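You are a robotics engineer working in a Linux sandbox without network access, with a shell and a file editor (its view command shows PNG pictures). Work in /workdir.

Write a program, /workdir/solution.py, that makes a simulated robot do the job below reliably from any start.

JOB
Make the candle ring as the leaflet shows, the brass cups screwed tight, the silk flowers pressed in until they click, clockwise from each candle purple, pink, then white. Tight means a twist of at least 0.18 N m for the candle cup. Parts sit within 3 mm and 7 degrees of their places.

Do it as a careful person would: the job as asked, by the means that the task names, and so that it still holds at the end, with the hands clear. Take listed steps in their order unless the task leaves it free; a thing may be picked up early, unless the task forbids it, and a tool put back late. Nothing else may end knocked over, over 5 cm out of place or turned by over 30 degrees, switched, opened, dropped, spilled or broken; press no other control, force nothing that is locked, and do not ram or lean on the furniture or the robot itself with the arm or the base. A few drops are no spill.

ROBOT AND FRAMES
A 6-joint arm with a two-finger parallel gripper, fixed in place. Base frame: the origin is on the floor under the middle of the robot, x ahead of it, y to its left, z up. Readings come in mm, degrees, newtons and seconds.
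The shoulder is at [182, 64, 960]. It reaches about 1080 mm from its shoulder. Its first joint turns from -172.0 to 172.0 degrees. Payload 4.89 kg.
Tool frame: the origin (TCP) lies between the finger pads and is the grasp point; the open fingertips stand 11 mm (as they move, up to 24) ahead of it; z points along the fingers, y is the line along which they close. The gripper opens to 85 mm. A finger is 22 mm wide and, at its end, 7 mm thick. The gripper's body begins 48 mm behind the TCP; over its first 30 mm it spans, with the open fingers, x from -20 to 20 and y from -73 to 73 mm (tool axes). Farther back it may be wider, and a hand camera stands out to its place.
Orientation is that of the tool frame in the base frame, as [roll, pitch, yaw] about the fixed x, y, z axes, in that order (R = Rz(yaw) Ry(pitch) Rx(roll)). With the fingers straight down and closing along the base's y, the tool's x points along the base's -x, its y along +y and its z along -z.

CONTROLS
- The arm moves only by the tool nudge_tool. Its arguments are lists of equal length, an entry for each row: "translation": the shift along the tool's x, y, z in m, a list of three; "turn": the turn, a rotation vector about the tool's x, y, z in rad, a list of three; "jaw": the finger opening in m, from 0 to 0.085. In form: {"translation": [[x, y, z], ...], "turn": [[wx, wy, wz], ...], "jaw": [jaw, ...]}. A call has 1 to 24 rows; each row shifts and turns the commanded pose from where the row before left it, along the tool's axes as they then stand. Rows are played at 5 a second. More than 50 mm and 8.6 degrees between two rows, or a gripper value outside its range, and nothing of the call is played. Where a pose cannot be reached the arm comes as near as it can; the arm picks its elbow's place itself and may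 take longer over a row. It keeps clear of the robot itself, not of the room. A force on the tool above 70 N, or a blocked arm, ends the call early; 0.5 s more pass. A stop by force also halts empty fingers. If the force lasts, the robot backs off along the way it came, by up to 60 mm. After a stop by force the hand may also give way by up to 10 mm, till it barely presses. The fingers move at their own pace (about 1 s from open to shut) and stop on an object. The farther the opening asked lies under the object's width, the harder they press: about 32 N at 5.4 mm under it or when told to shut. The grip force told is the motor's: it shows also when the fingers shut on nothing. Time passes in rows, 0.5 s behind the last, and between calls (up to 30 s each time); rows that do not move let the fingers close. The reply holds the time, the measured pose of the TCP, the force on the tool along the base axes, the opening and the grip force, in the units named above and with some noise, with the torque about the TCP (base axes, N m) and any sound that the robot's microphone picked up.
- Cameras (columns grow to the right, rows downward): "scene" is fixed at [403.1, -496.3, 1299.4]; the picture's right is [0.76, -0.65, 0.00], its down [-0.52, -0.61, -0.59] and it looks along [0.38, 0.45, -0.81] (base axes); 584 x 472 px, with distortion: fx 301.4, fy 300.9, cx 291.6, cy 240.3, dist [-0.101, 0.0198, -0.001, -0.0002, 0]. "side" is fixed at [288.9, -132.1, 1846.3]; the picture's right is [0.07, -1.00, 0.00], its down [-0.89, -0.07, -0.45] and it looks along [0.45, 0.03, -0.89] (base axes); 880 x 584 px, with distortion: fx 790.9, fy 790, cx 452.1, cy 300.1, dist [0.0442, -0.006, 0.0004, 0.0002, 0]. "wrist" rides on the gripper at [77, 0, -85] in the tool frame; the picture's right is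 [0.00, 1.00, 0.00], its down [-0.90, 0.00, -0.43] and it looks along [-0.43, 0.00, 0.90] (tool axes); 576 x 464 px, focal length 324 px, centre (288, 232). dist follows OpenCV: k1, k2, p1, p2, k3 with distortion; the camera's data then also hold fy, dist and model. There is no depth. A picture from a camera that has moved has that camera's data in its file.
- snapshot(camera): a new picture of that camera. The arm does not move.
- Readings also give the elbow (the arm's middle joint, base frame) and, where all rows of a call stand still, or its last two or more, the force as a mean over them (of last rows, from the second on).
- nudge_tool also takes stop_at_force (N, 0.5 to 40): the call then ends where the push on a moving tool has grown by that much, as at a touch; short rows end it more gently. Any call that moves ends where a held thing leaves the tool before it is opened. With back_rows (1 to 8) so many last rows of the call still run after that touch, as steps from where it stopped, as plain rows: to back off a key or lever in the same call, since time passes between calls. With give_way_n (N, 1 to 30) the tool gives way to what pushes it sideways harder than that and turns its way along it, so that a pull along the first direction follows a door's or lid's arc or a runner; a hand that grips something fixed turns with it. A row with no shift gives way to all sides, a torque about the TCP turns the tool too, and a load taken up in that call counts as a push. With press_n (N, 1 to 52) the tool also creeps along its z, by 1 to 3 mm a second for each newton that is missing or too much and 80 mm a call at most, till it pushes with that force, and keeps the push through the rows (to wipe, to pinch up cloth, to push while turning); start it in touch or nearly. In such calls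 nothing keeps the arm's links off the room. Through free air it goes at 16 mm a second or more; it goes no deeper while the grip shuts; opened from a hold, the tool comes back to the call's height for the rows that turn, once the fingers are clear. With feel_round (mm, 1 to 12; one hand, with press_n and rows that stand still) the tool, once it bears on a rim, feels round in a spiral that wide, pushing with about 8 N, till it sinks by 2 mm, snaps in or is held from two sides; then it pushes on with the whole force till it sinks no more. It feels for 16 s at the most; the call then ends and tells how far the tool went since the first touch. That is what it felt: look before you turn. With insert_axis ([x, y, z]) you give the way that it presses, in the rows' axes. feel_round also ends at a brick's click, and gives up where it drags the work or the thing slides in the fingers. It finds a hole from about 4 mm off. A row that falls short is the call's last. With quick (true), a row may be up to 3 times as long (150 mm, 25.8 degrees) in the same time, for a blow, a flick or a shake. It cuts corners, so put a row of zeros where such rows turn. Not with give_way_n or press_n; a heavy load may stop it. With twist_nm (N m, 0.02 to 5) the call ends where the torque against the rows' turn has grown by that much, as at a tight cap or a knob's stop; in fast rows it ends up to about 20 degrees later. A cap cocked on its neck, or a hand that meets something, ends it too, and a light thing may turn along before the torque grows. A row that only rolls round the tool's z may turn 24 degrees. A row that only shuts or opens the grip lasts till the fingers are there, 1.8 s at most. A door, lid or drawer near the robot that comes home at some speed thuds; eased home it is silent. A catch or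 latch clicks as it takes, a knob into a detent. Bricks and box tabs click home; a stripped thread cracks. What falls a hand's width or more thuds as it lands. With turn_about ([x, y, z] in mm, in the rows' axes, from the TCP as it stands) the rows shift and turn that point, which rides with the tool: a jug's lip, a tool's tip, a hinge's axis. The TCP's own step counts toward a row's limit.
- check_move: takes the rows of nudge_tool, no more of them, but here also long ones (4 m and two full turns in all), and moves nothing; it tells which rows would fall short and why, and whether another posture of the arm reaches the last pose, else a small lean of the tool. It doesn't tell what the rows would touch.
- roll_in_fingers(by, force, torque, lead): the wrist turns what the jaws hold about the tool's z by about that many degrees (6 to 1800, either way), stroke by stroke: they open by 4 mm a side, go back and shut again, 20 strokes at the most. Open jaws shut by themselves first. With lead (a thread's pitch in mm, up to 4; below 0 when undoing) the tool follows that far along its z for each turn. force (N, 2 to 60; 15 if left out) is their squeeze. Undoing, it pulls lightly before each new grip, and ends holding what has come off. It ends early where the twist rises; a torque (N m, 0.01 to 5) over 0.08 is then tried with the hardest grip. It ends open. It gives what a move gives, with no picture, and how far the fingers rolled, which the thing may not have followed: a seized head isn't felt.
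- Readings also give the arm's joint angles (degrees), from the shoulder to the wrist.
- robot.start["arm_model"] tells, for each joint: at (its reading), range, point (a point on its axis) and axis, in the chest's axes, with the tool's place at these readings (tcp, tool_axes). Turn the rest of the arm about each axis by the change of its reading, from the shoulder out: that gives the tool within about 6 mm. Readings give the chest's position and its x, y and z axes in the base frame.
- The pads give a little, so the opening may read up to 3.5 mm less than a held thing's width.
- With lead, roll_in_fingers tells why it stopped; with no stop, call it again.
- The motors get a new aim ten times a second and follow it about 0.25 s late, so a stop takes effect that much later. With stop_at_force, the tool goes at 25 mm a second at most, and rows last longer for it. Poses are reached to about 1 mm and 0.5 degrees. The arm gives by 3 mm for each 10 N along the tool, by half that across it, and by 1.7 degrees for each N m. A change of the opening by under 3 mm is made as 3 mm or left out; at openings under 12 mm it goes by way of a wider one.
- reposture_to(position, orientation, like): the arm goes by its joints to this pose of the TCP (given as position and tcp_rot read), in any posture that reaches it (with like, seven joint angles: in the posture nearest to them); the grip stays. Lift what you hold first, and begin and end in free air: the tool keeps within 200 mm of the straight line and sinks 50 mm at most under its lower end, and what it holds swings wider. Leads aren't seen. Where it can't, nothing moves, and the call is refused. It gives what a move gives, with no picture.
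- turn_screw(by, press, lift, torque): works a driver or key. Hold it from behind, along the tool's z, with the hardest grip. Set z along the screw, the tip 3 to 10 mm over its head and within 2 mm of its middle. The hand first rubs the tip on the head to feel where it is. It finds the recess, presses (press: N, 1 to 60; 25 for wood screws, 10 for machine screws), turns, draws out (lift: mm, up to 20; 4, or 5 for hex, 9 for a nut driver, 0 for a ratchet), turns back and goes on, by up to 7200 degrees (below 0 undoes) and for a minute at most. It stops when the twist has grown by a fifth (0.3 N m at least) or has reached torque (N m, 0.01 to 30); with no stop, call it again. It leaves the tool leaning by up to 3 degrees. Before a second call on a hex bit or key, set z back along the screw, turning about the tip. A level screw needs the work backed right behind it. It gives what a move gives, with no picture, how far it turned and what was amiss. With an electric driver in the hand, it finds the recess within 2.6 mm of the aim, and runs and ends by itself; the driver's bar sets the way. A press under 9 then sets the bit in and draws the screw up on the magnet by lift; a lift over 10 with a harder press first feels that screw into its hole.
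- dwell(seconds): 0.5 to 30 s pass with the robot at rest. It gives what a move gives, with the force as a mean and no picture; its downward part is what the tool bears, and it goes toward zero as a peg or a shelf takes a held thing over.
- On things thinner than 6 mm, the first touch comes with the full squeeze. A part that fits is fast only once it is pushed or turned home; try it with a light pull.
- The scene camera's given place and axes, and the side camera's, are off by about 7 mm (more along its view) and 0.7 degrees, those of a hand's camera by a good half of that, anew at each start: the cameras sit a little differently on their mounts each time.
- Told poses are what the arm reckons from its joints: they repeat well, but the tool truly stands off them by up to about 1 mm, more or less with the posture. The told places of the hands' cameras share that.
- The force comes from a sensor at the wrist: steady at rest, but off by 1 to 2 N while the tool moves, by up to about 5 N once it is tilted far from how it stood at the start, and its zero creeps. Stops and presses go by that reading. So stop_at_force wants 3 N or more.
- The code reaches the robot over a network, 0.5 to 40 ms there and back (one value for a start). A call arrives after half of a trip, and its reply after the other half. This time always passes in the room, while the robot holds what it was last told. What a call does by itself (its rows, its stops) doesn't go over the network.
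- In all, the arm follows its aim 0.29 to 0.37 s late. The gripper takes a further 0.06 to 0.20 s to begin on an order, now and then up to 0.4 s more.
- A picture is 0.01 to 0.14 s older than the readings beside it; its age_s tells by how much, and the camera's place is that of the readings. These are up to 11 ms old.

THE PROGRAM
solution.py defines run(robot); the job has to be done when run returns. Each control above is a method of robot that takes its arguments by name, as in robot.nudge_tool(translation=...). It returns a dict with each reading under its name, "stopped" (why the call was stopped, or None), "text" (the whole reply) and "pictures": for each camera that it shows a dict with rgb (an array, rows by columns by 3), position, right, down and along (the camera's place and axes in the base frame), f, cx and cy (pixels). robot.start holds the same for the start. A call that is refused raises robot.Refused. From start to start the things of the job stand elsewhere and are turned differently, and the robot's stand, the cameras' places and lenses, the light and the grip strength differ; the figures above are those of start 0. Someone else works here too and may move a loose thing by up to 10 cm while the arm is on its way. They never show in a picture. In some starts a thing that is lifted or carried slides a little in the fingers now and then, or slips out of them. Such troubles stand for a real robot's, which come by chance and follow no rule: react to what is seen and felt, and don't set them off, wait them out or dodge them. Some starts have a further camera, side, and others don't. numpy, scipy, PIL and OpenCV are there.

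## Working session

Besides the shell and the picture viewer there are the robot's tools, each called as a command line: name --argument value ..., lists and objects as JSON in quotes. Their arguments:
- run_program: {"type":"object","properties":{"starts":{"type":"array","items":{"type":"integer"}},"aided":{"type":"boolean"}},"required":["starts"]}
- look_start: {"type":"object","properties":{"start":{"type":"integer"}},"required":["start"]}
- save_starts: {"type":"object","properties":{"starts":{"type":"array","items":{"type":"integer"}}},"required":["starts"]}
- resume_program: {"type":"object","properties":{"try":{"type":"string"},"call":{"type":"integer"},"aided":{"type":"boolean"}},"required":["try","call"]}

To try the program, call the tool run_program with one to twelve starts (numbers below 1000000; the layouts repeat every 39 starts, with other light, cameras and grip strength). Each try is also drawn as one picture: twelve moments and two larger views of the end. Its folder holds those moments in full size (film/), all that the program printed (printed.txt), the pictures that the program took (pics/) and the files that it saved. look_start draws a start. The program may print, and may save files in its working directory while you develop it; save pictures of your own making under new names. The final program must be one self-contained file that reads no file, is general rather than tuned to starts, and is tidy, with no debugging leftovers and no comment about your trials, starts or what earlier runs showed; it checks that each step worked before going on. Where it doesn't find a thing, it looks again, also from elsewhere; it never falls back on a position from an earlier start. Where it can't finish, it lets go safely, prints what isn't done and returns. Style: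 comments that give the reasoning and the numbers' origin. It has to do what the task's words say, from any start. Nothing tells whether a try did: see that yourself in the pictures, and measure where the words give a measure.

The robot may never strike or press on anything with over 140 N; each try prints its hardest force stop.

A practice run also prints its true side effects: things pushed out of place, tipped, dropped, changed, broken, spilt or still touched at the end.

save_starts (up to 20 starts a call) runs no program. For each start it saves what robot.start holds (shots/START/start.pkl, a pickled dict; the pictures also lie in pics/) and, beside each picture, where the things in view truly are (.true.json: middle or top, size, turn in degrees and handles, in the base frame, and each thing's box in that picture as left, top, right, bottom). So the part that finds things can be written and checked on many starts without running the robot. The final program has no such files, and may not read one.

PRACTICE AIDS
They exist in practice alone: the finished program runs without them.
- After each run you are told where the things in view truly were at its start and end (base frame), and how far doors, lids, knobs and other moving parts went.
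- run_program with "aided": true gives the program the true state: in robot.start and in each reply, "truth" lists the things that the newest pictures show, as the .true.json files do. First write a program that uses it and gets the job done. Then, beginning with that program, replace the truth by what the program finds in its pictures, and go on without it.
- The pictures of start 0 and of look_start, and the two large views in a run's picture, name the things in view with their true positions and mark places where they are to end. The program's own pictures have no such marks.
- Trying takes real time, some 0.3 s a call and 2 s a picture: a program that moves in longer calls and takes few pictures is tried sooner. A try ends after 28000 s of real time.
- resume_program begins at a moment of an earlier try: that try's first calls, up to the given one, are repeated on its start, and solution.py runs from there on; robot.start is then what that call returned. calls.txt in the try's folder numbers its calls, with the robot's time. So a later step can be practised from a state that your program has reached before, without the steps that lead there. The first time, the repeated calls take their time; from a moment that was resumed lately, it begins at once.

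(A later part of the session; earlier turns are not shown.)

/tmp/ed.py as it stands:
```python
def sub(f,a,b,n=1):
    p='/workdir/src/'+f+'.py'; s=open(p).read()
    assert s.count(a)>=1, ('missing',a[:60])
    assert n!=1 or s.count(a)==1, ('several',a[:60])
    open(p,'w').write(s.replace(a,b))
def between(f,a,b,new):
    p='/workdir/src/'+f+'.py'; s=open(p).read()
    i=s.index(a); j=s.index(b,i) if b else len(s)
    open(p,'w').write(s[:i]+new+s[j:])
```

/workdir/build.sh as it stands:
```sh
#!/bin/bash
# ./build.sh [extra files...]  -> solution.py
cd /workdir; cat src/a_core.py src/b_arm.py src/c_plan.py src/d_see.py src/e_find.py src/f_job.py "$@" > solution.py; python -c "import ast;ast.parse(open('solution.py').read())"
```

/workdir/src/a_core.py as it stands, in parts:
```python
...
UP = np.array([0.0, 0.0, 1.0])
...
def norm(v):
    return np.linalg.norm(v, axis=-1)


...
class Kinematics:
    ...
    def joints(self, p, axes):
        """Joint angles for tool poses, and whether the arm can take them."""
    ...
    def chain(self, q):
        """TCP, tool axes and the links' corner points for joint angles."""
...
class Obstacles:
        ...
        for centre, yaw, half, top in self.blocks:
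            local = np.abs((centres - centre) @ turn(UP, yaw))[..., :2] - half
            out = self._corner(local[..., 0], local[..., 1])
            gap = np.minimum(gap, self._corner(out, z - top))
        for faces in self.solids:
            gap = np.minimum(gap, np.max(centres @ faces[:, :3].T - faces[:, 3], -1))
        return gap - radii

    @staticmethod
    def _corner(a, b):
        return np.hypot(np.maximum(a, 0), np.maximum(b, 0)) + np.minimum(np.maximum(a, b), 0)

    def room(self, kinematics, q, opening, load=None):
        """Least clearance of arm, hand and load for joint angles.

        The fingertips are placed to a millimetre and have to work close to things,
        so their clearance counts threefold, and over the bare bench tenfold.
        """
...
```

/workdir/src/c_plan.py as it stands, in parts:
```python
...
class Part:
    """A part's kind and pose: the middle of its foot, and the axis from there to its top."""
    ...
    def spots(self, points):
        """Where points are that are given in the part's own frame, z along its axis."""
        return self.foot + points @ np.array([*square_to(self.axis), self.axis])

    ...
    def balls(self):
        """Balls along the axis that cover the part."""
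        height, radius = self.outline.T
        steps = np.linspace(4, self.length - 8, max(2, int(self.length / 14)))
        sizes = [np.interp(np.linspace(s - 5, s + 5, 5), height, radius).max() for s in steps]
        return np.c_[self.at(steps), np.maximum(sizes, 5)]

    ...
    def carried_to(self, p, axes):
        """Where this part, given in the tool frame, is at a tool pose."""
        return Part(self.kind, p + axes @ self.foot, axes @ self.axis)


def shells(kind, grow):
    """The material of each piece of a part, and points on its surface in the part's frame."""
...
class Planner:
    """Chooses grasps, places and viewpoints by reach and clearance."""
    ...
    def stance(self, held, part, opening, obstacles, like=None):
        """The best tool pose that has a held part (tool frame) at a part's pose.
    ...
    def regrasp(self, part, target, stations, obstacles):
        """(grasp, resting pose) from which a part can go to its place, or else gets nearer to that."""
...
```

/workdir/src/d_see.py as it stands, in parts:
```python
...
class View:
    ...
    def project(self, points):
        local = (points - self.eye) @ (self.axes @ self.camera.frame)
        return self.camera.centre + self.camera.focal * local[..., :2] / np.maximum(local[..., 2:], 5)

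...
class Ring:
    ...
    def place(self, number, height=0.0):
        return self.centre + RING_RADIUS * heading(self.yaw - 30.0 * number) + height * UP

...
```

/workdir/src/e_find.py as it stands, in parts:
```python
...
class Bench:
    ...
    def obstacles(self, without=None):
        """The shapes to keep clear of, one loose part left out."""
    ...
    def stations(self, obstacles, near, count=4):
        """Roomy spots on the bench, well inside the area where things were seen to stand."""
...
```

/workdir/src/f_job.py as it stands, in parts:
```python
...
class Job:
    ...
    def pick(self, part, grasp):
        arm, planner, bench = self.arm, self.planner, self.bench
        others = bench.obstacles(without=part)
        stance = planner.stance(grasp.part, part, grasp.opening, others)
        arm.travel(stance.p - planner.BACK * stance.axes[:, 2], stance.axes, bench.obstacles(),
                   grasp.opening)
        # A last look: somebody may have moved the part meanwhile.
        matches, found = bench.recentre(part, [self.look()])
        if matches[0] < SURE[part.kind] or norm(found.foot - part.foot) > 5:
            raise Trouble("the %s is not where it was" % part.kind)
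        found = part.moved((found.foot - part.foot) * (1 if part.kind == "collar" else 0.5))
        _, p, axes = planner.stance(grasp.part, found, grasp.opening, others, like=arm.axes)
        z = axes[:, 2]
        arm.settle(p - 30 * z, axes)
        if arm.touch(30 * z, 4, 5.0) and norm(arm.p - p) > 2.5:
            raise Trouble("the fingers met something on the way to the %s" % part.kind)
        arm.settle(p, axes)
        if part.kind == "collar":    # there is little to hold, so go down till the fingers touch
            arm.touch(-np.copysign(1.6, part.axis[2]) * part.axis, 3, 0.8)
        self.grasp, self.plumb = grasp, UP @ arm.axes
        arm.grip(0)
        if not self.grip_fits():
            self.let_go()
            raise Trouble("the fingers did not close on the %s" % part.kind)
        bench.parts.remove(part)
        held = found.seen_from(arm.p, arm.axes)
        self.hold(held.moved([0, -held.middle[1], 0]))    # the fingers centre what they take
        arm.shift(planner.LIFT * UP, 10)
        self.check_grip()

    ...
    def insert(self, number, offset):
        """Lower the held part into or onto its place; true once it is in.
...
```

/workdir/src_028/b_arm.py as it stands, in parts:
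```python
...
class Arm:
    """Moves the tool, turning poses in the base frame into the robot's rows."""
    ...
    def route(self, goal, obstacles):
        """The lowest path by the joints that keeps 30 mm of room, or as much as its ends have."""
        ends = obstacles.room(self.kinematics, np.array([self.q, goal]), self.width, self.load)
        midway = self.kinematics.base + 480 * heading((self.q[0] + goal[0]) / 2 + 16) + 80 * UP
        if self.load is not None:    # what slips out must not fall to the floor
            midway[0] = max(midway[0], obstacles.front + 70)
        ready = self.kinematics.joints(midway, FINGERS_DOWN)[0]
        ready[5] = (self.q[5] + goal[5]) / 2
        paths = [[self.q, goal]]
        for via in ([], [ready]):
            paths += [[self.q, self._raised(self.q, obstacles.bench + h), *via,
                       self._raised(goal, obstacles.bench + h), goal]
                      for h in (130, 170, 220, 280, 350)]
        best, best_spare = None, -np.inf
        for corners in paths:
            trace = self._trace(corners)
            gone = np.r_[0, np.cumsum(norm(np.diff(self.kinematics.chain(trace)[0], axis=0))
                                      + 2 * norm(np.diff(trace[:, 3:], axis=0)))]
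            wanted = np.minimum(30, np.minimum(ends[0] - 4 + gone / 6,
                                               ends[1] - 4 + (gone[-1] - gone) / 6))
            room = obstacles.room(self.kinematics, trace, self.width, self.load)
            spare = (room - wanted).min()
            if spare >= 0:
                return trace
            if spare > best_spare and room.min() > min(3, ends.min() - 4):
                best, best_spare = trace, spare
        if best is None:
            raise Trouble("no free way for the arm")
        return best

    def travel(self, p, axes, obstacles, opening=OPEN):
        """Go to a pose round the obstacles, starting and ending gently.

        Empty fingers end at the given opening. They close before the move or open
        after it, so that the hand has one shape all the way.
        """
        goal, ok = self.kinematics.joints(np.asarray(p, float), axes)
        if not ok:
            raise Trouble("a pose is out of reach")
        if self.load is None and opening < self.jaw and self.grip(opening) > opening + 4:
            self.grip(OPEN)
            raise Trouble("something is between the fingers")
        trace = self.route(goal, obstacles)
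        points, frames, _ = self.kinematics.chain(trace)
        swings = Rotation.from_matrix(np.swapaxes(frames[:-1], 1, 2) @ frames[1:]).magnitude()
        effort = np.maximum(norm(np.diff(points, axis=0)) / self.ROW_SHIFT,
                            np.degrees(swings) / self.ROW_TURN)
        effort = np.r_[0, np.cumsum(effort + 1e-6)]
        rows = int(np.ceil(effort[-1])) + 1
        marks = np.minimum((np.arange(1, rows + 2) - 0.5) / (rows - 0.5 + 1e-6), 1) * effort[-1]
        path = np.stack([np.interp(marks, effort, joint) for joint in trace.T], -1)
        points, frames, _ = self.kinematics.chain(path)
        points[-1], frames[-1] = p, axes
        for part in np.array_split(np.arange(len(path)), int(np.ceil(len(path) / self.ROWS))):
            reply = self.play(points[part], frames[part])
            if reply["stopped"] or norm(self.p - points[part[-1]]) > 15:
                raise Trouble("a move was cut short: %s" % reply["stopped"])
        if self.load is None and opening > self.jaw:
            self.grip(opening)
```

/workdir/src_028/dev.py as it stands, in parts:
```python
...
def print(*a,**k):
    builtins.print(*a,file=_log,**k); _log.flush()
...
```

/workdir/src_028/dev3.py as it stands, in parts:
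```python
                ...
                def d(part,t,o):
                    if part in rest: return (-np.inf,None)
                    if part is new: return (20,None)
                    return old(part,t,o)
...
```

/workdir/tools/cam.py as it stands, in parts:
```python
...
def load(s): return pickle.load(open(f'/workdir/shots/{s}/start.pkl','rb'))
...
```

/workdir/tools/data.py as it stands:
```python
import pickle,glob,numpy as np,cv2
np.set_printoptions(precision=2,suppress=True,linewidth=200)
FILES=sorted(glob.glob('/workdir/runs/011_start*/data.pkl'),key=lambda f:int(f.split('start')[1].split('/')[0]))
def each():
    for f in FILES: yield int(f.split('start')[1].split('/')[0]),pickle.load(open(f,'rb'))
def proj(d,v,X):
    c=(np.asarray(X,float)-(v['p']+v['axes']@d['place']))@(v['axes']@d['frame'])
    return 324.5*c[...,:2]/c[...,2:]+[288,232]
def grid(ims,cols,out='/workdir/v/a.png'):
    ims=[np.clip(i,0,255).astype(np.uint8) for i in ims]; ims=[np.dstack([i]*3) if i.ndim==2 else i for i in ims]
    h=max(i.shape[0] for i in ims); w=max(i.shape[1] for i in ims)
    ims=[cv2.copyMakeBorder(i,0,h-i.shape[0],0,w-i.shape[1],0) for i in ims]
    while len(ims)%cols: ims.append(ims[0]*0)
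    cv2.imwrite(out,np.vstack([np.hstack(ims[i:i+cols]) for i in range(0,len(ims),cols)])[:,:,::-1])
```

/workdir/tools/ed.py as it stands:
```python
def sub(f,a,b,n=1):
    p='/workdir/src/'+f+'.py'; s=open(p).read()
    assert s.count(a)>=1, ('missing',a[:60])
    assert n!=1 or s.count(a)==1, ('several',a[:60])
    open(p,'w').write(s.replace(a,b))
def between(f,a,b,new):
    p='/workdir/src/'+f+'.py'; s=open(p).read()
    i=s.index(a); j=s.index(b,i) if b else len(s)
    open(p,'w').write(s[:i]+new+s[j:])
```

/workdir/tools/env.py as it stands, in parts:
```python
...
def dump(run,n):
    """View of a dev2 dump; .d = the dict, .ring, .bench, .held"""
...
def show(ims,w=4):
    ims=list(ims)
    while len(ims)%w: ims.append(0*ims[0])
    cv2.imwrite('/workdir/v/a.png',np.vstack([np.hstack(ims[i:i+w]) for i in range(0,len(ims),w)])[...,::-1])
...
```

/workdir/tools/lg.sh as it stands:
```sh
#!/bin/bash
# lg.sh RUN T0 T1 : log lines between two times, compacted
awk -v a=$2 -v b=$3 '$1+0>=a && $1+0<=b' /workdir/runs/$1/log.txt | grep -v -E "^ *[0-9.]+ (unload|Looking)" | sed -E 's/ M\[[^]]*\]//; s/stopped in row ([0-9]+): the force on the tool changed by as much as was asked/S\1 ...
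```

```bash
cd /workdir && cat > /tmp/e.py <<'E'
import sys; sys.path.insert(0,'tools')
from ed import *
sub('f_job','norm(found.foot - part.foot) > 5:','norm(found.foot - part.foot) > 8:')
sub('b_arm','''    @staticmethod
    def _trace(corners):''','''    def _straightened(self, corners):
        """More corners, which keep the TCP near straight lines while the wrist swings round."""
        share, path = np.linspace(0, 1, 9)[1:, None], [corners[0]]
        for a, b in zip(corners, corners[1:]):
            between = a + share * (b - a)
            start, (points, frames, _) = self.kinematics.chain(a)[0], self.kinematics.chain(between)
            angles, ok = self.kinematics.joints(start + share * (points[-1] - start), frames)
            ok &= np.abs(angles - between).max(1) < 45
            path += list(np.where(ok[:, None], angles, between))
        return path

    @staticmethod
    def _trace(corners):''')
sub('b_arm','''        best, best_spare = None, -np.inf
        for corners in paths:''','''        if self.load is not None:    # the lower a part is carried, the less it bounces if it slips
            paths = [self._straightened(corners) for corners in paths[:5]] + paths
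        best, best_spare = None, -np.inf
        for corners in paths:''')
sub('b_arm','for h in (130, 170, 220, 280, 350)]','for h in (100, 130, 170, 220, 280, 350)]')
sub('b_arm','''        effort = np.r_[0, np.cumsum(effort + 1e-6)]''','''        if self.load is not None:    # at half speed, what slips out is not flung along the bench
            effort *= 2
        effort = np.r_[0, np.cumsum(effort + 1e-6)]''')
E
python /tmp/e.py && ./build.sh && cat > /tmp/r2.py <<'E'
exec(open('tools/env.py').read())
from types import SimpleNamespace
import time
arm=Arm(SimpleNamespace(start=pickle.load(open('shots/0/start.pkl','rb')))); pl=Planner(arm); K=arm.kinematics
for run,ns in (('029_start1029',range(20,100)),('029_start1032',range(20,80)),('029_start1031',range(20,80))):
  for n in ns:
    try: v=dump(run,n)
    except Exception: break
    if v.d['by'][-1]!='pick' or v.d['todo'][0][0]!='cup': continue
    b=v.bench; part=min([p for p in b.parts if p.kind=='cup'],key=lambda p:norm(p.middle-v.p)); o=b.obstacles(part)
    if part.tilt==0: continue
    try: g,rest=pl.regrasp(part,Part('cup',v.ring.place(0,34)),b.stations(o,part.middle),o)
    except Trouble: continue
    s=pl.stance(g.part,part,g.opening,o); arm.q=K.joints(s.p+35*UP,s.axes)[0]; arm.load=g.part.balls(); arm.width=g.width
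    e=pl.stance(g.part,rest,g.opening,o); goal=K.joints(e.p+30*UP,e.axes)[0]
    t=time.time(); tr=arm.route(goal,o); t=time.time()-t
    st=Arm._straightened; Arm._straightened=lambda s,c:c; old=arm.route(goal,o); Arm._straightened=st
    f=lambda tr:'top %.0f len %.0f minx %.0f dq %.0f'%(K.chain(tr)[0][:,2].max()-740,norm(np.diff(K.chain(tr)[0],axis=0)).sum(),K.chain(tr)[0][:,0].min(),np.abs(np.diff(tr,axis=0)).max(1).sum())
    print(run[-4:],n,'new',f(tr),'| old',f(old),'%.2fs'%t); arm.load=None
E
python /tmp/r2.py
```

```text
1029 40 new top 67 len 175 minx 547 dq 32 | old top 67 len 176 minx 547 dq 32 0.01s
1029 57 new top 99 len 120 minx 609 dq 99 | old top 169 len 375 minx 597 dq 119 0.03s
1029 65 new top 219 len 615 minx 600 dq 119 | old top 279 len 772 minx 600 dq 134 0.05s
1029 82 new top 219 len 564 minx 605 dq 135 | old top 279 len 723 minx 605 dq 153 0.05s
1029 99 new top 219 len 563 minx 605 dq 134 | old top 279 len 722 minx 605 dq 152 0.05s
1032 41 new top 99 len 115 minx 529 dq 124 | old top 169 len 403 minx 529 dq 140 0.03s
1032 58 new top 67 len 181 minx 580 dq 32 | old top 67 len 183 minx 580 dq 32 0.01s
1032 61 new top 99 len 108 minx 560 dq 92 | old top 169 len 368 minx 555 dq 108 0.02s
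1032 69 new top 220 len 559 minx 623 dq 125 | old top 240 len 566 minx 623 dq 123 0.05s
1031 30 new top 99 len 179 minx 537 dq 94 | old top 169 len 407 minx 537 dq 112 0.02s
1031 40 new top 99 len 224 minx 541 dq 91 | old top 169 len 437 minx 541 dq 105 0.02s
1031 48 new top 129 len 220 minx 588 dq 159 | old top 279 len 660 minx 588 dq 188 0.04s
1031 58 new top 99 len 247 minx 592 dq 88 | old top 102 len 249 minx 592 dq 88 0.02s
1031 66 new top 99 len 258 minx 595 dq 60 | old top 132 len 319 minx 595 dq 67 0.02s
1031 76 new top 99 len 136 minx 598 dq 95 | old top 300 len 537 minx 582 dq 131 0.02s
```

```bash
cd /workdir
cat > /tmp/cfg.py <<'E'
DROP={'candle'}; CHANCE=0.7; MOST=1; ROWS=28; SEED=0; STOP=None; FLIP=False; SKIP=set()
E
./build.sh src/dev2.py src/dev3.py /tmp/cfg.py
```

```text
(no output)
```

run_program --starts '[1033,1034,1035,1036,1037,1038]' --aided true

```text
start 1033: the program ran to its end; ended at 2081 s after 937 calls; force stops 0; side effects: none; picture: runs/030_start1033/film.png
truly, at the start (base frame, mm): moss ring middle [704.0, 0.0, 761.0], turned -90.0 degrees; leaf collar middle [638.0, 210.0, 746.0], turned -96.0 degrees; dinner candle middle [740.0, 408.0, 811.0], turned -93.0 degrees; leaf collar middle [562.0, 334.0, 746.0], turned -78.0 degrees; dinner candle middle [735.0, 328.0, 811.0], turned -93.0 degrees; leaf collar middle [600.0, 462.0, 746.0], turned 158.0 degrees; dinner candle middle [731.0, 248.0, 811.0], turned -93.0 degrees; candle cup middle [647.0, 356.0, 754.0], turned -178.0 degrees; candle cup middle [816.0, 251.0, 754.0], turned -67.0 degrees; candle cup middle [844.0, 374.0, 754.0], turned -177.0 degrees; silk chrysanthemum middle [869.0, -220.0, 761.0], turned -146.0 degrees; silk chrysanthemum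 middle [652.0, -290.0, 767.0], turned -92.0 degrees; silk chrysanthemum middle [731.0, -375.0, 767.0], turned -92.0 degrees; silk rose middle [570.0, -289.0, 777.0], turned -92.0 degrees; silk rose middle [699.0, -500.0, 771.0], turned -25.0 degrees; silk rose middle [882.0, -334.0, 771.0], turned 5.0 degrees
truly, at the end (base frame, mm): moss ring middle [704.0, 0.0, 761.0], turned -91.0 degrees; leaf collar middle [644.0, -99.0, 768.0], turned -126.0 degrees; dinner candle middle [646.0, 100.0, 851.0], turned -150.0 degrees; leaf collar middle [818.0, -1.0, 768.0], turned -109.0 degrees; dinner candle middle [818.0, -2.0, 851.0], turned -114.0 degrees; leaf collar middle [647.0, 100.0, 768.0], turned 128.0 degrees; dinner candle middle [644.0, -99.0, 851.0], turned -172.0 degrees; candle cup middle [818.0, -2.0, 792.0], turned -122.0 degrees; candle cup middle [644.0, -99.0, 792.0], turned 26.0 degrees; candle cup middle [647.0, 100.0, 792.0], turned 120.0 degrees; silk chrysanthemum middle [802.0, -59.0, 785.0], turned -162.0 degrees; silk chrysanthemum middle [602.0, -57.0, 785.0], turned 132.0 degrees; silk chrysanthemum middle [705.0, 116.0, 785.0], turned -82.0 degrees; silk rose middle [760.0, -102.0, 795.0], turned -107.0 degrees; silk rose middle [589.0, 2.0, 795.0], turned -33.0 degrees; silk rose middle [762.0, 100.0, 795.0], turned 12.0 degrees
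Looking again: a move was cut short: forced drop.
Looking again: a move was cut short: forced drop.
Looking again: the candle is not where it was.
Looking again: a move was cut short: forced drop.
The candle ring is complete.

start 1034: the program ran to its end; ended at 2115 s after 986 calls; force stops 0; side effects: none; picture: runs/030_start1034/film.png
truly, at the start (base frame, mm): moss ring middle [754.0, 0.0, 761.0], turned -90.0 degrees; leaf collar middle [613.0, 222.0, 746.0], turned -95.0 degrees; dinner candle middle [793.0, 390.0, 811.0], turned -90.0 degrees; leaf collar middle [708.0, 232.0, 746.0], turned 83.0 degrees; dinner candle middle [793.0, 310.0, 811.0], turned -90.0 degrees; leaf collar middle [769.0, 521.0, 746.0], turned 111.0 degrees; dinner candle middle [793.0, 230.0, 811.0], turned -90.0 degrees; candle cup middle [997.0, 294.0, 754.0], turned 148.0 degrees; candle cup middle [629.0, 366.0, 754.0], turned -95.0 degrees; candle cup middle [935.0, 358.0, 754.0], turned 6.0 degrees; silk chrysanthemum middle [723.0, -489.0, 761.0], turned 60.0 degrees; silk chrysanthemum middle [703.0, -288.0, 767.0], turned -92.0 degrees; silk chrysanthemum middle [615.0, -498.0, 761.0], turned 33.0 degrees; silk rose middle [621.0, -287.0, 777.0], turned -92.0 degrees; silk rose middle [700.0, -371.0, 777.0], turned -92.0 degrees; silk rose middle [788.0, -210.0, 777.0], turned -92.0 degrees
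truly, at the end (base frame, mm): moss ring middle [752.0, -2.0, 761.0], turned -88.0 degrees; leaf collar middle [866.0, 2.0, 768.0], turned -109.0 degrees; dinner candle middle [689.0, 94.0, 851.0], turned -134.0 degrees; leaf collar middle [696.0, -104.0, 768.0], turned 55.0 degrees; dinner candle middle [696.0, -104.0, 851.0], turned -142.0 degrees; leaf collar middle [689.0, 96.0, 768.0], turned 80.0 degrees; dinner candle middle [865.0, 1.0, 851.0], turned -110.0 degrees; candle cup middle [689.0, 95.0, 792.0], turned -132.0 degrees; candle cup middle [865.0, 2.0, 792.0], turned -171.0 degrees; candle cup middle [696.0, -104.0, 792.0], turned -116.0 degrees; silk chrysanthemum middle [652.0, -63.0, 785.0], turned -6.0 degrees; silk chrysanthemum middle [745.0, 113.0, 785.0], turned -7.0 degrees; silk chrysanthemum middle [852.0, -56.0, 785.0], turned -72.0 degrees; silk rose middle [812.0, -101.0, 795.0], turned -85.0 degrees; silk rose middle [636.0, -8.0, 795.0], turned -106.0 degrees; silk rose middle [805.0, 100.0, 795.0], turned -17.0 degrees
Looking again: a move was cut short: stopped in row 5: the held thing left the tool; the commanded pose is now the measured one.
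Looking again: the fingers met something on the way to the white.
Looking again: a move was cut short: forced drop.
Looking again: a move was cut short: forced drop.
Looking again: the bench was not felt under the candle.
The candle ring is complete.

start 1035: the program ran to its end; ended at 2031 s after 965 calls; force stops 0; side effects: none; picture: runs/030_start1035/film.png
truly, at the start (base frame, mm): moss ring middle [754.0, 0.0, 761.0], turned -90.0 degrees; leaf collar middle [626.0, 232.0, 746.0], turned -88.0 degrees; dinner candle middle [868.0, 375.0, 811.0], turned -76.0 degrees; leaf collar middle [603.0, 354.0, 746.0], turned 26.0 degrees; dinner candle middle [887.0, 297.0, 811.0], turned -76.0 degrees; leaf collar middle [668.0, 505.0, 746.0], turned 87.0 degrees; dinner candle middle [906.0, 220.0, 811.0], turned -76.0 degrees; candle cup middle [694.0, 339.0, 754.0], turned -139.0 degrees; candle cup middle [765.0, 513.0, 754.0], turned -116.0 degrees; candle cup middle [756.0, 300.0, 754.0], turned 44.0 degrees; silk chrysanthemum middle [611.0, -220.0, 767.0], turned -90.0 degrees; silk chrysanthemum middle [692.0, -303.0, 767.0], turned -90.0 degrees; silk chrysanthemum middle [774.0, -385.0, 767.0], turned -90.0 degrees; silk rose middle [568.0, -318.0, 771.0], turned -142.0 degrees; silk rose middle [872.0, -411.0, 771.0], turned 19.0 degrees; silk rose middle [775.0, -222.0, 777.0], turned -90.0 degrees
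truly, at the end (base frame, mm): moss ring middle [751.0, -1.0, 761.0], turned -90.0 degrees; leaf collar middle [865.0, -1.0, 768.0], turned -118.0 degrees; dinner candle middle [692.0, 98.0, 851.0], turned 59.0 degrees; leaf collar middle [693.0, -101.0, 768.0], turned -23.0 degrees; dinner candle middle [865.0, -1.0, 851.0], turned -114.0 degrees; leaf collar middle [692.0, 98.0, 768.0], turned 58.0 degrees; dinner candle middle [693.0, -101.0, 851.0], turned 167.0 degrees; candle cup middle [865.0, -1.0, 792.0], turned -137.0 degrees; candle cup middle [692.0, 98.0, 792.0], turned -148.0 degrees; candle cup middle [693.0, -101.0, 792.0], turned 50.0 degrees; silk chrysanthemum middle [851.0, -59.0, 785.0], turned -149.0 degrees; silk chrysanthemum middle [651.0, -60.0, 785.0], turned 156.0 degrees; silk chrysanthemum middle [751.0, 114.0, 785.0], turned -127.0 degrees; silk rose middle [809.0, -100.0, 795.0], turned -19.0 degrees; silk rose middle [807.0, 100.0, 795.0], turned 45.0 degrees; silk rose middle [635.0, -3.0, 795.0], turned -126.0 degrees
Looking again: a move was cut short: forced drop.
Looking again: a move was cut short: forced drop.
Looking again: a move was cut short: forced drop.
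The candle ring is complete.

start 1036: the program ran to its end; ended at 2103 s after 1020 calls; force stops 0; side effects: none; picture: runs/030_start1036/film.png
truly, at the start (base frame, mm): moss ring middle [654.0, -100.0, 761.0], turned -90.0 degrees; leaf collar middle [512.0, 118.0, 746.0], turned -96.0 degrees; dinner candle middle [689.0, 328.0, 811.0], turned -89.0 degrees; leaf collar middle [507.0, 251.0, 746.0], turned 159.0 degrees; dinner candle middle [690.0, 248.0, 811.0], turned -89.0 degrees; leaf collar middle [544.0, 413.0, 746.0], turned 6.0 degrees; dinner candle middle [691.0, 168.0, 811.0], turned -89.0 degrees; candle cup middle [604.0, 115.0, 754.0], turned 154.0 degrees; candle cup middle [867.0, 271.0, 754.0], turned -95.0 degrees; candle cup middle [589.0, 257.0, 754.0], turned -109.0 degrees; silk chrysanthemum middle [479.0, -310.0, 761.0], turned 5.0 degrees; silk chrysanthemum middle [604.0, -404.0, 767.0], turned -90.0 degrees; silk chrysanthemum middle [841.0, -429.0, 761.0], turned 22.0 degrees; silk rose middle [522.0, -406.0, 777.0], turned -90.0 degrees; silk rose middle [503.0, -588.0, 771.0], turned -16.0 degrees; silk rose middle [756.0, -320.0, 771.0], turned 83.0 degrees
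truly, at the end (base frame, mm): moss ring middle [654.0, -98.0, 761.0], turned -91.0 degrees; leaf collar middle [766.0, -100.0, 768.0], turned -112.0 degrees; dinner candle middle [596.0, 2.0, 851.0], turned -135.0 degrees; leaf collar middle [594.0, -197.0, 768.0], turned 114.0 degrees; dinner candle middle [594.0, -197.0, 851.0], turned 150.0 degrees; leaf collar middle [595.0, 2.0, 768.0], turned -38.0 degrees; dinner candle middle [767.0, -99.0, 851.0], turned -65.0 degrees; candle cup middle [767.0, -100.0, 792.0], turned 69.0 degrees; candle cup middle [596.0, 2.0, 792.0], turned -170.0 degrees; candle cup middle [594.0, -197.0, 792.0], turned -167.0 degrees; silk chrysanthemum middle [752.0, -156.0, 785.0], turned -86.0 degrees; silk chrysanthemum middle [654.0, 17.0, 785.0], turned -76.0 degrees; silk chrysanthemum middle [552.0, -156.0, 785.0], turned 163.0 degrees; silk rose middle [709.0, -197.0, 795.0], turned 32.0 degrees; silk rose middle [537.0, -96.0, 795.0], turned 38.0 degrees; silk rose middle [710.0, 2.0, 795.0], turned 68.0 degrees
Looking again: the fingers met something on the way to the white.
Looking again: a move was cut short: forced drop.
Looking again: a move was cut short: forced drop.
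Looking again: a move was cut short: forced drop.
Looking again: the bench was not felt under the candle.
The candle ring is complete.

start 1037: the program ran to its end; ended at 1949 s after 918 calls; force stops 0; side effects: none; picture: runs/030_start1037/film.png
truly, at the start (base frame, mm): moss ring middle [792.0, -90.0, 761.0], turned 0.0 degrees; leaf collar middle [663.0, 296.0, 746.0], turned 175.0 degrees; dinner candle middle [845.0, 313.0, 811.0], turned -90.0 degrees; leaf collar middle [645.0, 161.0, 746.0], turned 62.0 degrees; dinner candle middle [845.0, 233.0, 811.0], turned -90.0 degrees; leaf collar middle [1016.0, 161.0, 746.0], turned 29.0 degrees; dinner candle middle [845.0, 153.0, 811.0], turned -90.0 degrees; candle cup middle [805.0, 430.0, 754.0], turned 167.0 degrees; candle cup middle [736.0, 258.0, 754.0], turned -82.0 degrees; candle cup middle [725.0, 380.0, 754.0], turned 14.0 degrees; silk chrysanthemum middle [664.0, -337.0, 767.0], turned -88.0 degrees; silk chrysanthemum middle [623.0, -539.0, 761.0], turned 164.0 degrees; silk chrysanthemum middle [956.0, -438.0, 761.0], turned -25.0 degrees; silk rose middle [668.0, -421.0, 777.0], turned -88.0 degrees; silk rose middle [883.0, -589.0, 771.0], turned 2.0 degrees; silk rose middle [829.0, -333.0, 777.0], turned -88.0 degrees
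truly, at the end (base frame, mm): moss ring middle [786.0, -92.0, 761.0], turned 1.0 degrees; leaf collar middle [688.0, -151.0, 768.0], turned 139.0 degrees; dinner candle middle [688.0, -151.0, 851.0], turned -143.0 degrees; leaf collar middle [886.0, -150.0, 768.0], turned 39.0 degrees; dinner candle middle [785.0, 22.0, 851.0], turned 23.0 degrees; leaf collar middle [785.0, 23.0, 768.0], turned 24.0 degrees; dinner candle middle [887.0, -149.0, 851.0], turned -112.0 degrees; candle cup middle [785.0, 22.0, 792.0], turned -44.0 degrees; candle cup middle [887.0, -150.0, 792.0], turned -126.0 degrees; candle cup middle [687.0, -152.0, 792.0], turned 55.0 degrees; silk chrysanthemum middle [843.0, 8.0, 785.0], turned -54.0 degrees; silk chrysanthemum middle [844.0, -192.0, 785.0], turned 23.0 degrees; silk chrysanthemum middle [671.0, -95.0, 785.0], turned 56.0 degrees; silk rose middle [789.0, -207.0, 795.0], turned -11.0 degrees; silk rose middle [885.0, -33.0, 795.0], turned 46.0 degrees; silk rose middle [688.0, -36.0, 795.0], turned -33.0 degrees
Looking again: the cup is not in the fingers as meant.
Looking again: the cup is not where it was.
Looking again: a move was cut short: forced drop.
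Looking again: the candle is not where it was.
Looking again: the candle is not where it was.
Looking again: a move was cut short: forced drop.
The candle ring is complete.

start 1038: the program ran to its end; ended at 1692 s after 760 calls; force stops 0; side effects: none; picture: runs/030_start1038/film.png
truly, at the start (base frame, mm): moss ring middle [704.0, 0.0, 761.0], turned -90.0 degrees; leaf collar middle [581.0, 208.0, 746.0], turned -88.0 degrees; dinner candle middle [745.0, 376.0, 811.0], turned -89.0 degrees; leaf collar middle [549.0, 313.0, 746.0], turned -92.0 degrees; dinner candle middle [746.0, 296.0, 811.0], turned -89.0 degrees; leaf collar middle [599.0, 448.0, 746.0], turned -1.0 degrees; dinner candle middle [748.0, 216.0, 811.0], turned -89.0 degrees; candle cup middle [655.0, 234.0, 758.0], turned -76.0 degrees; candle cup middle [815.0, 249.0, 754.0], turned -176.0 degrees; candle cup middle [934.0, 403.0, 754.0], turned 32.0 degrees; silk chrysanthemum middle [861.0, -396.0, 761.0], turned -76.0 degrees; silk chrysanthemum middle [679.0, -514.0, 761.0], turned 47.0 degrees; silk chrysanthemum middle [838.0, -310.0, 761.0], turned -101.0 degrees; silk rose middle [531.0, -268.0, 771.0], turned -106.0 degrees; silk rose middle [658.0, -368.0, 777.0], turned -88.0 degrees; silk rose middle [838.0, -211.0, 771.0], turned 79.0 degrees
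truly, at the end (base frame, mm): moss ring middle [704.0, 1.0, 761.0], turned -90.0 degrees; leaf collar middle [818.0, 1.0, 768.0], turned -102.0 degrees; dinner candle middle [645.0, 100.0, 851.0], turned -168.0 degrees; leaf collar middle [645.0, -99.0, 768.0], turned -135.0 degrees; dinner candle middle [644.0, -99.0, 851.0], turned -88.0 degrees; leaf collar middle [645.0, 100.0, 768.0], turned -34.0 degrees; dinner candle middle [817.0, 0.0, 851.0], turned -126.0 degrees; candle cup middle [817.0, 0.0, 792.0], turned -98.0 degrees; candle cup middle [645.0, -99.0, 792.0], turned 137.0 degrees; candle cup middle [645.0, 100.0, 792.0], turned 100.0 degrees; silk chrysanthemum middle [703.0, 116.0, 785.0], turned -77.0 degrees; silk chrysanthemum middle [802.0, -56.0, 785.0], turned -66.0 degrees; silk chrysanthemum middle [603.0, -58.0, 785.0], turned 135.0 degrees; silk rose middle [760.0, -98.0, 795.0], turned 7.0 degrees; silk rose middle [588.0, -1.0, 795.0], turned -116.0 degrees; silk rose middle [760.0, 99.0, 795.0], turned -158.0 degrees
Looking again: the cup is not where it was.
Looking again: a move was cut short: forced drop.
Looking again: a move was cut short: forced drop.
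The candle ring is complete.
```

```bash
cd /workdir; for d in runs/030_*; do grep -E -B9 "Looking again: the (fingers met|bench was not|cup is not in)" $d/log.txt | grep -v -E "  ! |^--|track" | sed -E 's/recentre \(<([a-z]+) (\[[^]]*\])[^>]*>/rec \2/; s/M\[[^]]*\]//; s/inspect \(<[^>]*>\)/inspect/; s/regrasp.*->/regrasp/; s/stopped in row ([0-9]+): the force.*/S\1/' | tr -s ' ' | cut -c1-190 | sed "s/^/${d#runs/030_start} /"; done; grep -c -E "leant|SHORT|cut short: None" runs/030_*/log.txt | tr '\n' ' '
```

```text
1034 1687.2 touch ([ -0. -0. -48.] 3 2.00) -> True [691. 296.9 772.2] F[0.6, -0.9, 1.7] w12.4 ['S16
1034 1691.0 put_down (<white [693.3 291.8 741.2] t58.0 y120>) -> <white [693.8 291.9 745. ] t58.0 y120> 
1034 1701.0 fit (white [675.69 323.52 767.79] (V122 V123)) -> ([0.67 0.64] <white [683.4 301.5 782.3] t117.0 y148>) 
1034 1701.0 inspect -> <white [683.4 301.5 782.3] t117.0 y148> V123 
1034 1701.0 regrasp (<G sl-90 w13> <white [675.1 241.9 741.2] t58.0 y90>) [5.5s]
1034 1711.6 rec [683.4 301.5 782.3] (V124)) -> ([0.52] <white [683.9 302. 782.3] t117.0 y148>) 
1034 1717.5 touch ([ 11.61 -7.12 -26.73] 4 5.00) -> True [655.8 318.9 809.2] F[0.9, 0.1, -0.4] w31.6 ['S5
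1034 1717.5 Looking again: the fingers met something on the way to the white.
1034 2005.7 inspect -> <candle [773.8 254.1 747.5] t0.0 y0> V170 
1034 2011.3 rec [773.8 254.1 747.5] (V171)) -> ([0.73] <candle [775. 256.3 747.5] t0.0 y0>) 
1034 2022.7 pick (<candle [773.8 254.1 747.5] t0.0 y0> <G sl0 w21>) -> None w20.7 held <candle [ 1.1 -0.1 114.6] t179.7 y162> 
1034 2026.5 gauge () -> 8.72 V172 held [ -7.6 -0.6 114.3] ax [ -6.3 0.1 -57. ] 
1034 2030.2 hover (<candle [674.5 233. 739.5] t0.0 y0> 30 ) -> <S 98.7 [671.5 213.2 852.3] z[ 0. 0.1 -1. ]> 
1034 2035.6 touch ([ -0. -0. -48.] 3 2.00) -> False [670.9 212.1 833.4] F[0.3, 0.4, -0.3] w20.7 [] 
1034 2035.6 Looking again: the bench was not felt under the candle.
1036 1465.7 touch ([ -0. -0. -48.] 3 2.00) -> True [545.4 122. 768.9] F[-1.5, -0.7, 0.5] w12.0 ['S16
1036 1469.3 put_down (<white [543.6 119.9 741.1] t58.0 y60>) -> <white [544.3 120.1 744.3] t58.0 y60> 
1036 1477.2 fit (white [562.64 151.67 767.11] (V107 V108)) -> ([0.73 0.65] <white [542.8 135.8 783.2] t118.2 y76>) 
1036 1477.2 inspect -> <white [542.8 135.8 783.2] t118.2 y76> V108 
1036 1477.2 regrasp (<G sl96 w13> <white [543.6 134.9 741.1] t58.0 y60>) [5.2s]
1036 1488.2 rec [542.8 135.8 783.2] (V109)) -> ([0.67] <white [544.1 137.8 783.2] t118.2 y76>) 
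1036 1493.7 touch ([ -2.65 -11.05 -27.77] 4 5.00) -> True [550.1 164.9 810. ] F[0.9, -0.3, 0.5] w31.2 ['S5
1036 1493.7 Looking again: the fingers met something on the way to the white.
1036 1983.9 inspect -> <candle [687.4 301.4 747.4] t0.0 y0> V174 
1036 1989.2 rec [687.4 301.4 747.4] (V175)) -> ([0.83] <candle [688.9 300.4 747.4] t0.0 y0>) 
1036 1998.8 pick (<candle [687.4 301.4 747.4] t0.0 y0> <G sl0 w21>) -> None w20.8 held <candle [ 0.1 -0.1 114.2] t179.9 y135> 
1036 2004.3 gauge () -> 9.48 V176 held [ -9.4 -0.4 113.9] ax [ -4.6 0.1 -57.1] 
1036 2009.1 hover (<candle [561.6 152.7 739.4] t0.0 y0> 30 ) -> <S 133.8 [543.9 157.7 852.1] z[ 0.1 -0. -1. ]> 
1036 2014.5 touch ([ -0. -0. -48.] 3 2.00) -> False [543. 158.9 834.4] F[0.4, -0.3, 0.7] w20.8 [] 
1036 2014.5 Looking again: the bench was not felt under the candle.
1037  281.7 hover (<cup [730.7 309.1 739.5] t0.0 y0> 30 ) -> <S 13.1 [726.6 293.7 773.5] z[ 0.2 0.8 -0.5]> 
1037  285.7 touch ([ -0. -0. -48.] 3 2.00) -> True [727. 294.2 773.6] F[-0.8, -1.0, -0.3] w28.1 ['S17
1037  289.3 put_down (<cup [730.7 309.1 739.5] t0.0 y0>) -> <cup [731.1 309.6 739.6] t0.1 y165> 
1037  296.7 fit (cup [731.06 309.58 757.64] (V31 V32)) -> ([0.87 0.85] <cup [731.1 309.1 739.5] t0.0 y0>) 
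1037  296.7 inspect -> <cup [731.1 309.1 739.5] t0.0 y0> V32 
1037  300.3 rec [731.1 309.1 739.5] (V33)) -> ([0.83] <cup [731.3 308.6 739.5] t0.0 y0>) 
1037  308.1 reply [731.2 309. 814.1] F[0.0, -0.1, -0.8] w0.0 ['stopped in row 4: the held thing left the tool']
1037  308.1 Looking again: the cup is not in the fingers as meant.
runs/030_start1033/log.txt:0 runs/030_start1034/log.txt:0 runs/030_start1035/log.txt:0 runs/030_start1036/log.txt:0 runs/030_start1037/log.txt:0 runs/030_start1038/log.txt:0 
```

```bash
cd /workdir && cat > /tmp/a.py <<'E'
exec(open('tools/env.py').read())
ims=[]
for run,ns in (('030_start1034',(170,171,172)),('030_start1036',(174,175,176))):
    for n in ns:
        v=dump(run,n); im=(v.rgb*1.1).clip(0,255).astype(np.uint8)
        if v.held is not None:
            part=v.held.carried_to(v.p,v.axes)
            for _,pts in shells('candle',0): cv2.polylines(im,[cv2.convexHull(v.project(part.spots(pts)).round().astype(np.int32))],True,(0,255,255),1)
        ims.append(im)
show(ims,3)
E
python /tmp/a.py; grep -h -E "gauge \(\)" runs/030_*/log.txt runs/023_*/log.txt | awk '{print $5}' | sort -n | tail -8 | tr '\n' ' '; tools/lg.sh 030_start1034 2035 2120 170 | grep -v -E "track|follow" | cut -c1-200; echo;  tools/lg.sh 030_start1036 2014 2110 170 | grep -v -E "track|follow"
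```

```text
4.57 4.72 5.88 5.90 7.79 8.72 9.48 13.26 2035.6 touch ([ -0. -0. -48.] 3 2.00) -> False [670.9 212.1 833.4] F[0.3, 0.4, -0.3] w20.7 [] 
2035.6 ! feel_length () the bench was not felt under the candle
2035.6 ! fit_part (candle 8) the bench was not felt under the candle
2039.6 hover (<candle [674.5 233. 739.5] t0.0 y0> 30 ) -> <S 98.7 [671.5 213.2 852.3] z[ 0. 0.1 -1. ]> 
2045.1 touch ([ -0. -0. -48.] 3 2.00) -> False [671.4 213.4 833.5] F[0.5, 0.5, 0.3] w20.7 [] 
2046.4 touch ([ -0. -0. -94.] 3 4.00) -> True [671.3 213.5 827.7] F[0.5, 0.8, 0.4] w20.7 ['S4'] 
2049.1 recover () 
2069.9 survey ((V173 V174 V175 V176 V177 V178) ) -> True V179 0.74<candle [673. 219.5 739.5] t0.0 y0> 
2078.8 fit (candle [672.96 219.53 799.5 ] (V180 V181)) -> ([0.85 0.79] <candle [673. 220.5 739.5] t0.0 y0>) 
2078.8 inspect (<candle [673. 219.5 739.5] t0.0 y0>) -> <candle [673. 220.5 739.5] t0.0 y0> V181 
2084.5 recentre (<candle [673. 220.5 739.5] t0.0 y0> (V182)) -> ([0.81] <candle [672.2 220.5 739.5] t0.0 y0>) 
2090.5 pick (<candle [673. 220.5 739.5] t0.0 y0> <G sl0 w21>) w20.7 held <candle [ 0. -0.3 114.4] t179.7 y90> 
2095.2 gauge () -> 0.27 V183 held [ 0.2 -0.5 114.4] ax [ 0. 0.3 -57.3] 
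2098.1 hover (<candle [688.5 95.2 787.5] t0.0 y0> 54.00 ) -> <S 112.8 [688.4 95. 901.9] z[ 0. 0. -1.]> 
2109.4 touch ([ -0. -0. -35.] 3.50 1.50) -> True [688.7 94.4 901.7] F[0.0, 0.6, 0.1] w20.7 ['S24'] 
2109.4 insert (8 0) -> True 
2111.1 touch ([-0. -0. -6.] 8 1.00) -> True [688.7 94.4 901.7] F[-0.2, 0.7, 0.4] w20.7 ['S6'] 
2114.1 in_place (((candle 8))) -> ((candle 8)) V185 
2114.1 fit_part (candle 8) 
2114.1 in_place (((candle 0) (candle 4) (candle 8))) -> ((candle 0) (candle 8) (candle 4)) V186 
2115.2 The candle ring is complete.

2014.5 touch ([ -0. -0. -48.] 3 2.00) -> False [543. 158.9 834.4] F[0.4, -0.3, 0.7] w20.8 [] 
2014.5 ! feel_length () the bench was not felt under the candle
2014.5 ! fit_part (candle 8) the bench was not felt under the candle
2018.3 hover (<candle [561.6 152.7 739.4] t0.0 y0> 30 ) -> <S 134.1 [543.9 157.7 852.1] z[ 0.1 -0. -1. ]> 
2023.7 touch ([ -0. -0. -48.] 3 2.00) -> False [543.3 158.2 833.8] F[0.4, 0.1, 1.2] w20.8 [] 
2025.0 touch ([ -0. -0. -94.4] 3 4.00) -> True [543.6 158.4 827.2] F[0.8, 0.0, 1.0] w20.8 ['S4'] 
2027.8 recover () 
2047.3 survey ((V177 V178 V179 V180 V181 V182) ) -> True V183 0.74<candle [547.8 155.4 739.4] t0.0 y0> 
2056.4 fit (candle [547.81 155.42 799.4 ] (V184 V185)) -> ([0.84 0.81] <candle [548.8 156.4 739.4] t0.0 y0>) 
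2056.4 inspect (<candle [547.8 155.4 739.4] t0.0 y0>) -> <candle [548.8 156.4 739.4] t0.0 y0> V185 
2062.0 recentre (<candle [548.8 156.4 739.4] t0.0 y0> (V186)) -> ([0.79] <candle [547.8 156.4 739.4] t0.0 y0>) 
2074.7 pick (<candle [548.8 156.4 739.4] t0.0 y0> <G sl0 w21>) w20.8 held <candle [ -0.1 -0.2 114.1] t179.6 y34> 
2079.6 gauge () -> 0.54 V187 held [ -0.5 -0.6 114.1] ax [ 0.3 0.2 -57.3] 
2082.3 hover (<candle [595.9 2.6 787.4] t0.0 y0> 54.00 ) -> <S 111.1 [596.1 2.6 901.5] z[ 0. 0. -1.]> 
2093.2 touch ([ -0. -0. -35.] 3.50 1.50) -> True [596.4 1. 901.5] F[0.6, 0.2, 0.2] w20.8 ['S24'] 
2093.2 insert (8 0) -> True 
2094.8 touch ([-0. -0. -6.] 8 1.00) -> True [596.4 1. 901.5] F[0.6, -0.2, 0.2] w20.8 ['S5'] 
2097.6 in_place (((candle 8))) -> ((candle 8)) V189 
2097.6 fit_part (candle 8) 
2101.5 in_place (((candle 0) (candle 4) (candle 8))) -> ((candle 4) (candle 0) (candle 8)) V191 
2102.5 The candle ring is complete.
```

View /workdir/v/a.png

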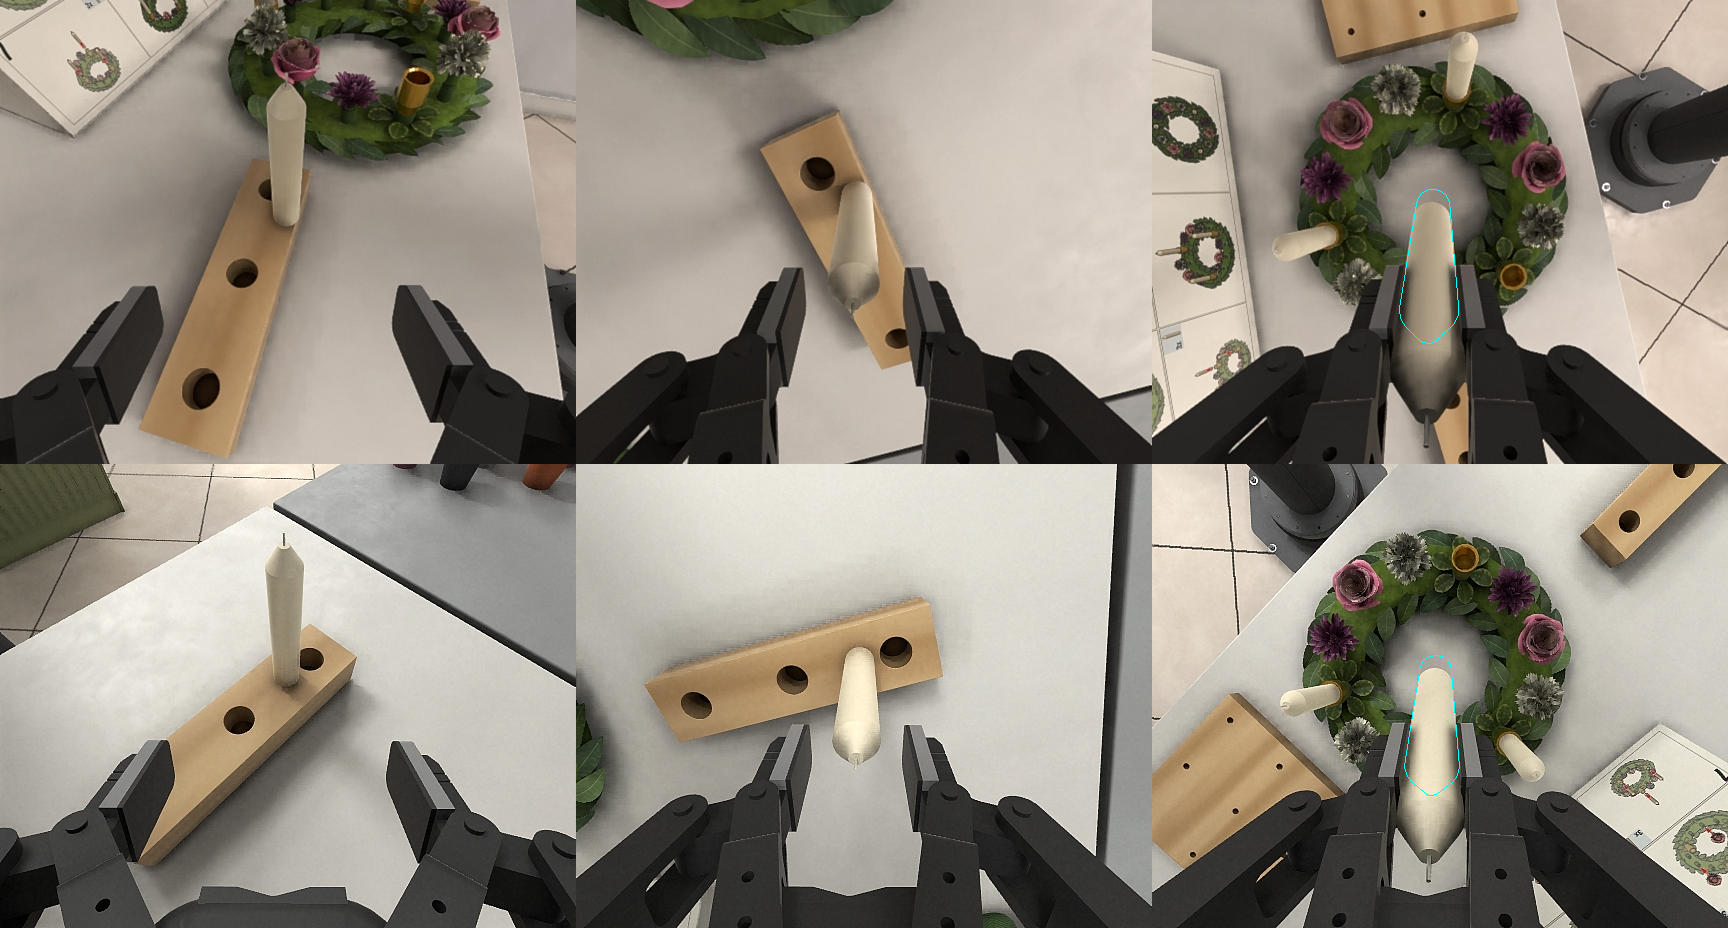

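```bash
cd /workdir && tools/lg.sh 030_start1034 1950 2023 210 | grep -E "survey|fit \(|DROP|pick" | cut -c1-200; tools/lg.sh 030_start1036 1930 2000 210 | grep -E "survey|fit \(|DROP|pick" | cut -c1-200
```

```text
1965.4 pick (<candle [793.1 390.3 747.5] t0.0 y0> <G sl0 w21>) w20.7 held <candle [ 0.9 0.4 114.5] t179.6 y-117> 
1969.6 DROPPED candle at [765.9 217.3 964.9]
1997.2 survey ((V162 V163 V164 V165 V166 V167) ) -> True V168 0.68<candle [772.8 252.6 747.5] t0.0 y0> 
2005.7 fit (candle [772.76 252.56 807.5 ] (V169 V170)) -> ([0.78 0.73] <candle [773.8 254.1 747.5] t0.0 y0>) 
2022.7 pick (<candle [773.8 254.1 747.5] t0.0 y0> <G sl0 w21>) w20.7 held <candle [ 1.1 -0.1 114.6] t179.7 y162> 
1933.0 fit (candle [687.68 327.13 807.4 ] (V163 V164)) -> ([0.7 0.85] <candle [688.2 327.6 747.4] t0.0 y0>) 
1949.1 pick (<candle [688.2 327.6 747.4] t0.0 y0> <G sl0 w21>) w20.8 held <candle [ -0.4 0.4 114.2] t179.4 y-45> 
1952.2 DROPPED candle at [686.5 241.1 923.4]
1975.1 survey ((V166 V167 V168 V169 V170 V171) ) -> True V172 0.68<candle [689.9 301.4 747.4] t0.0 y0> 
1983.9 fit (candle [689.89 301.36 807.4 ] (V173 V174)) -> ([0.67 0.59] <candle [687.4 301.4 747.4] t0.0 y0>) 
1998.8 pick (<candle [687.4 301.4 747.4] t0.0 y0> <G sl0 w21>) w20.8 held <candle [ 0.1 -0.1 114.2] t179.9 y135> 
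```

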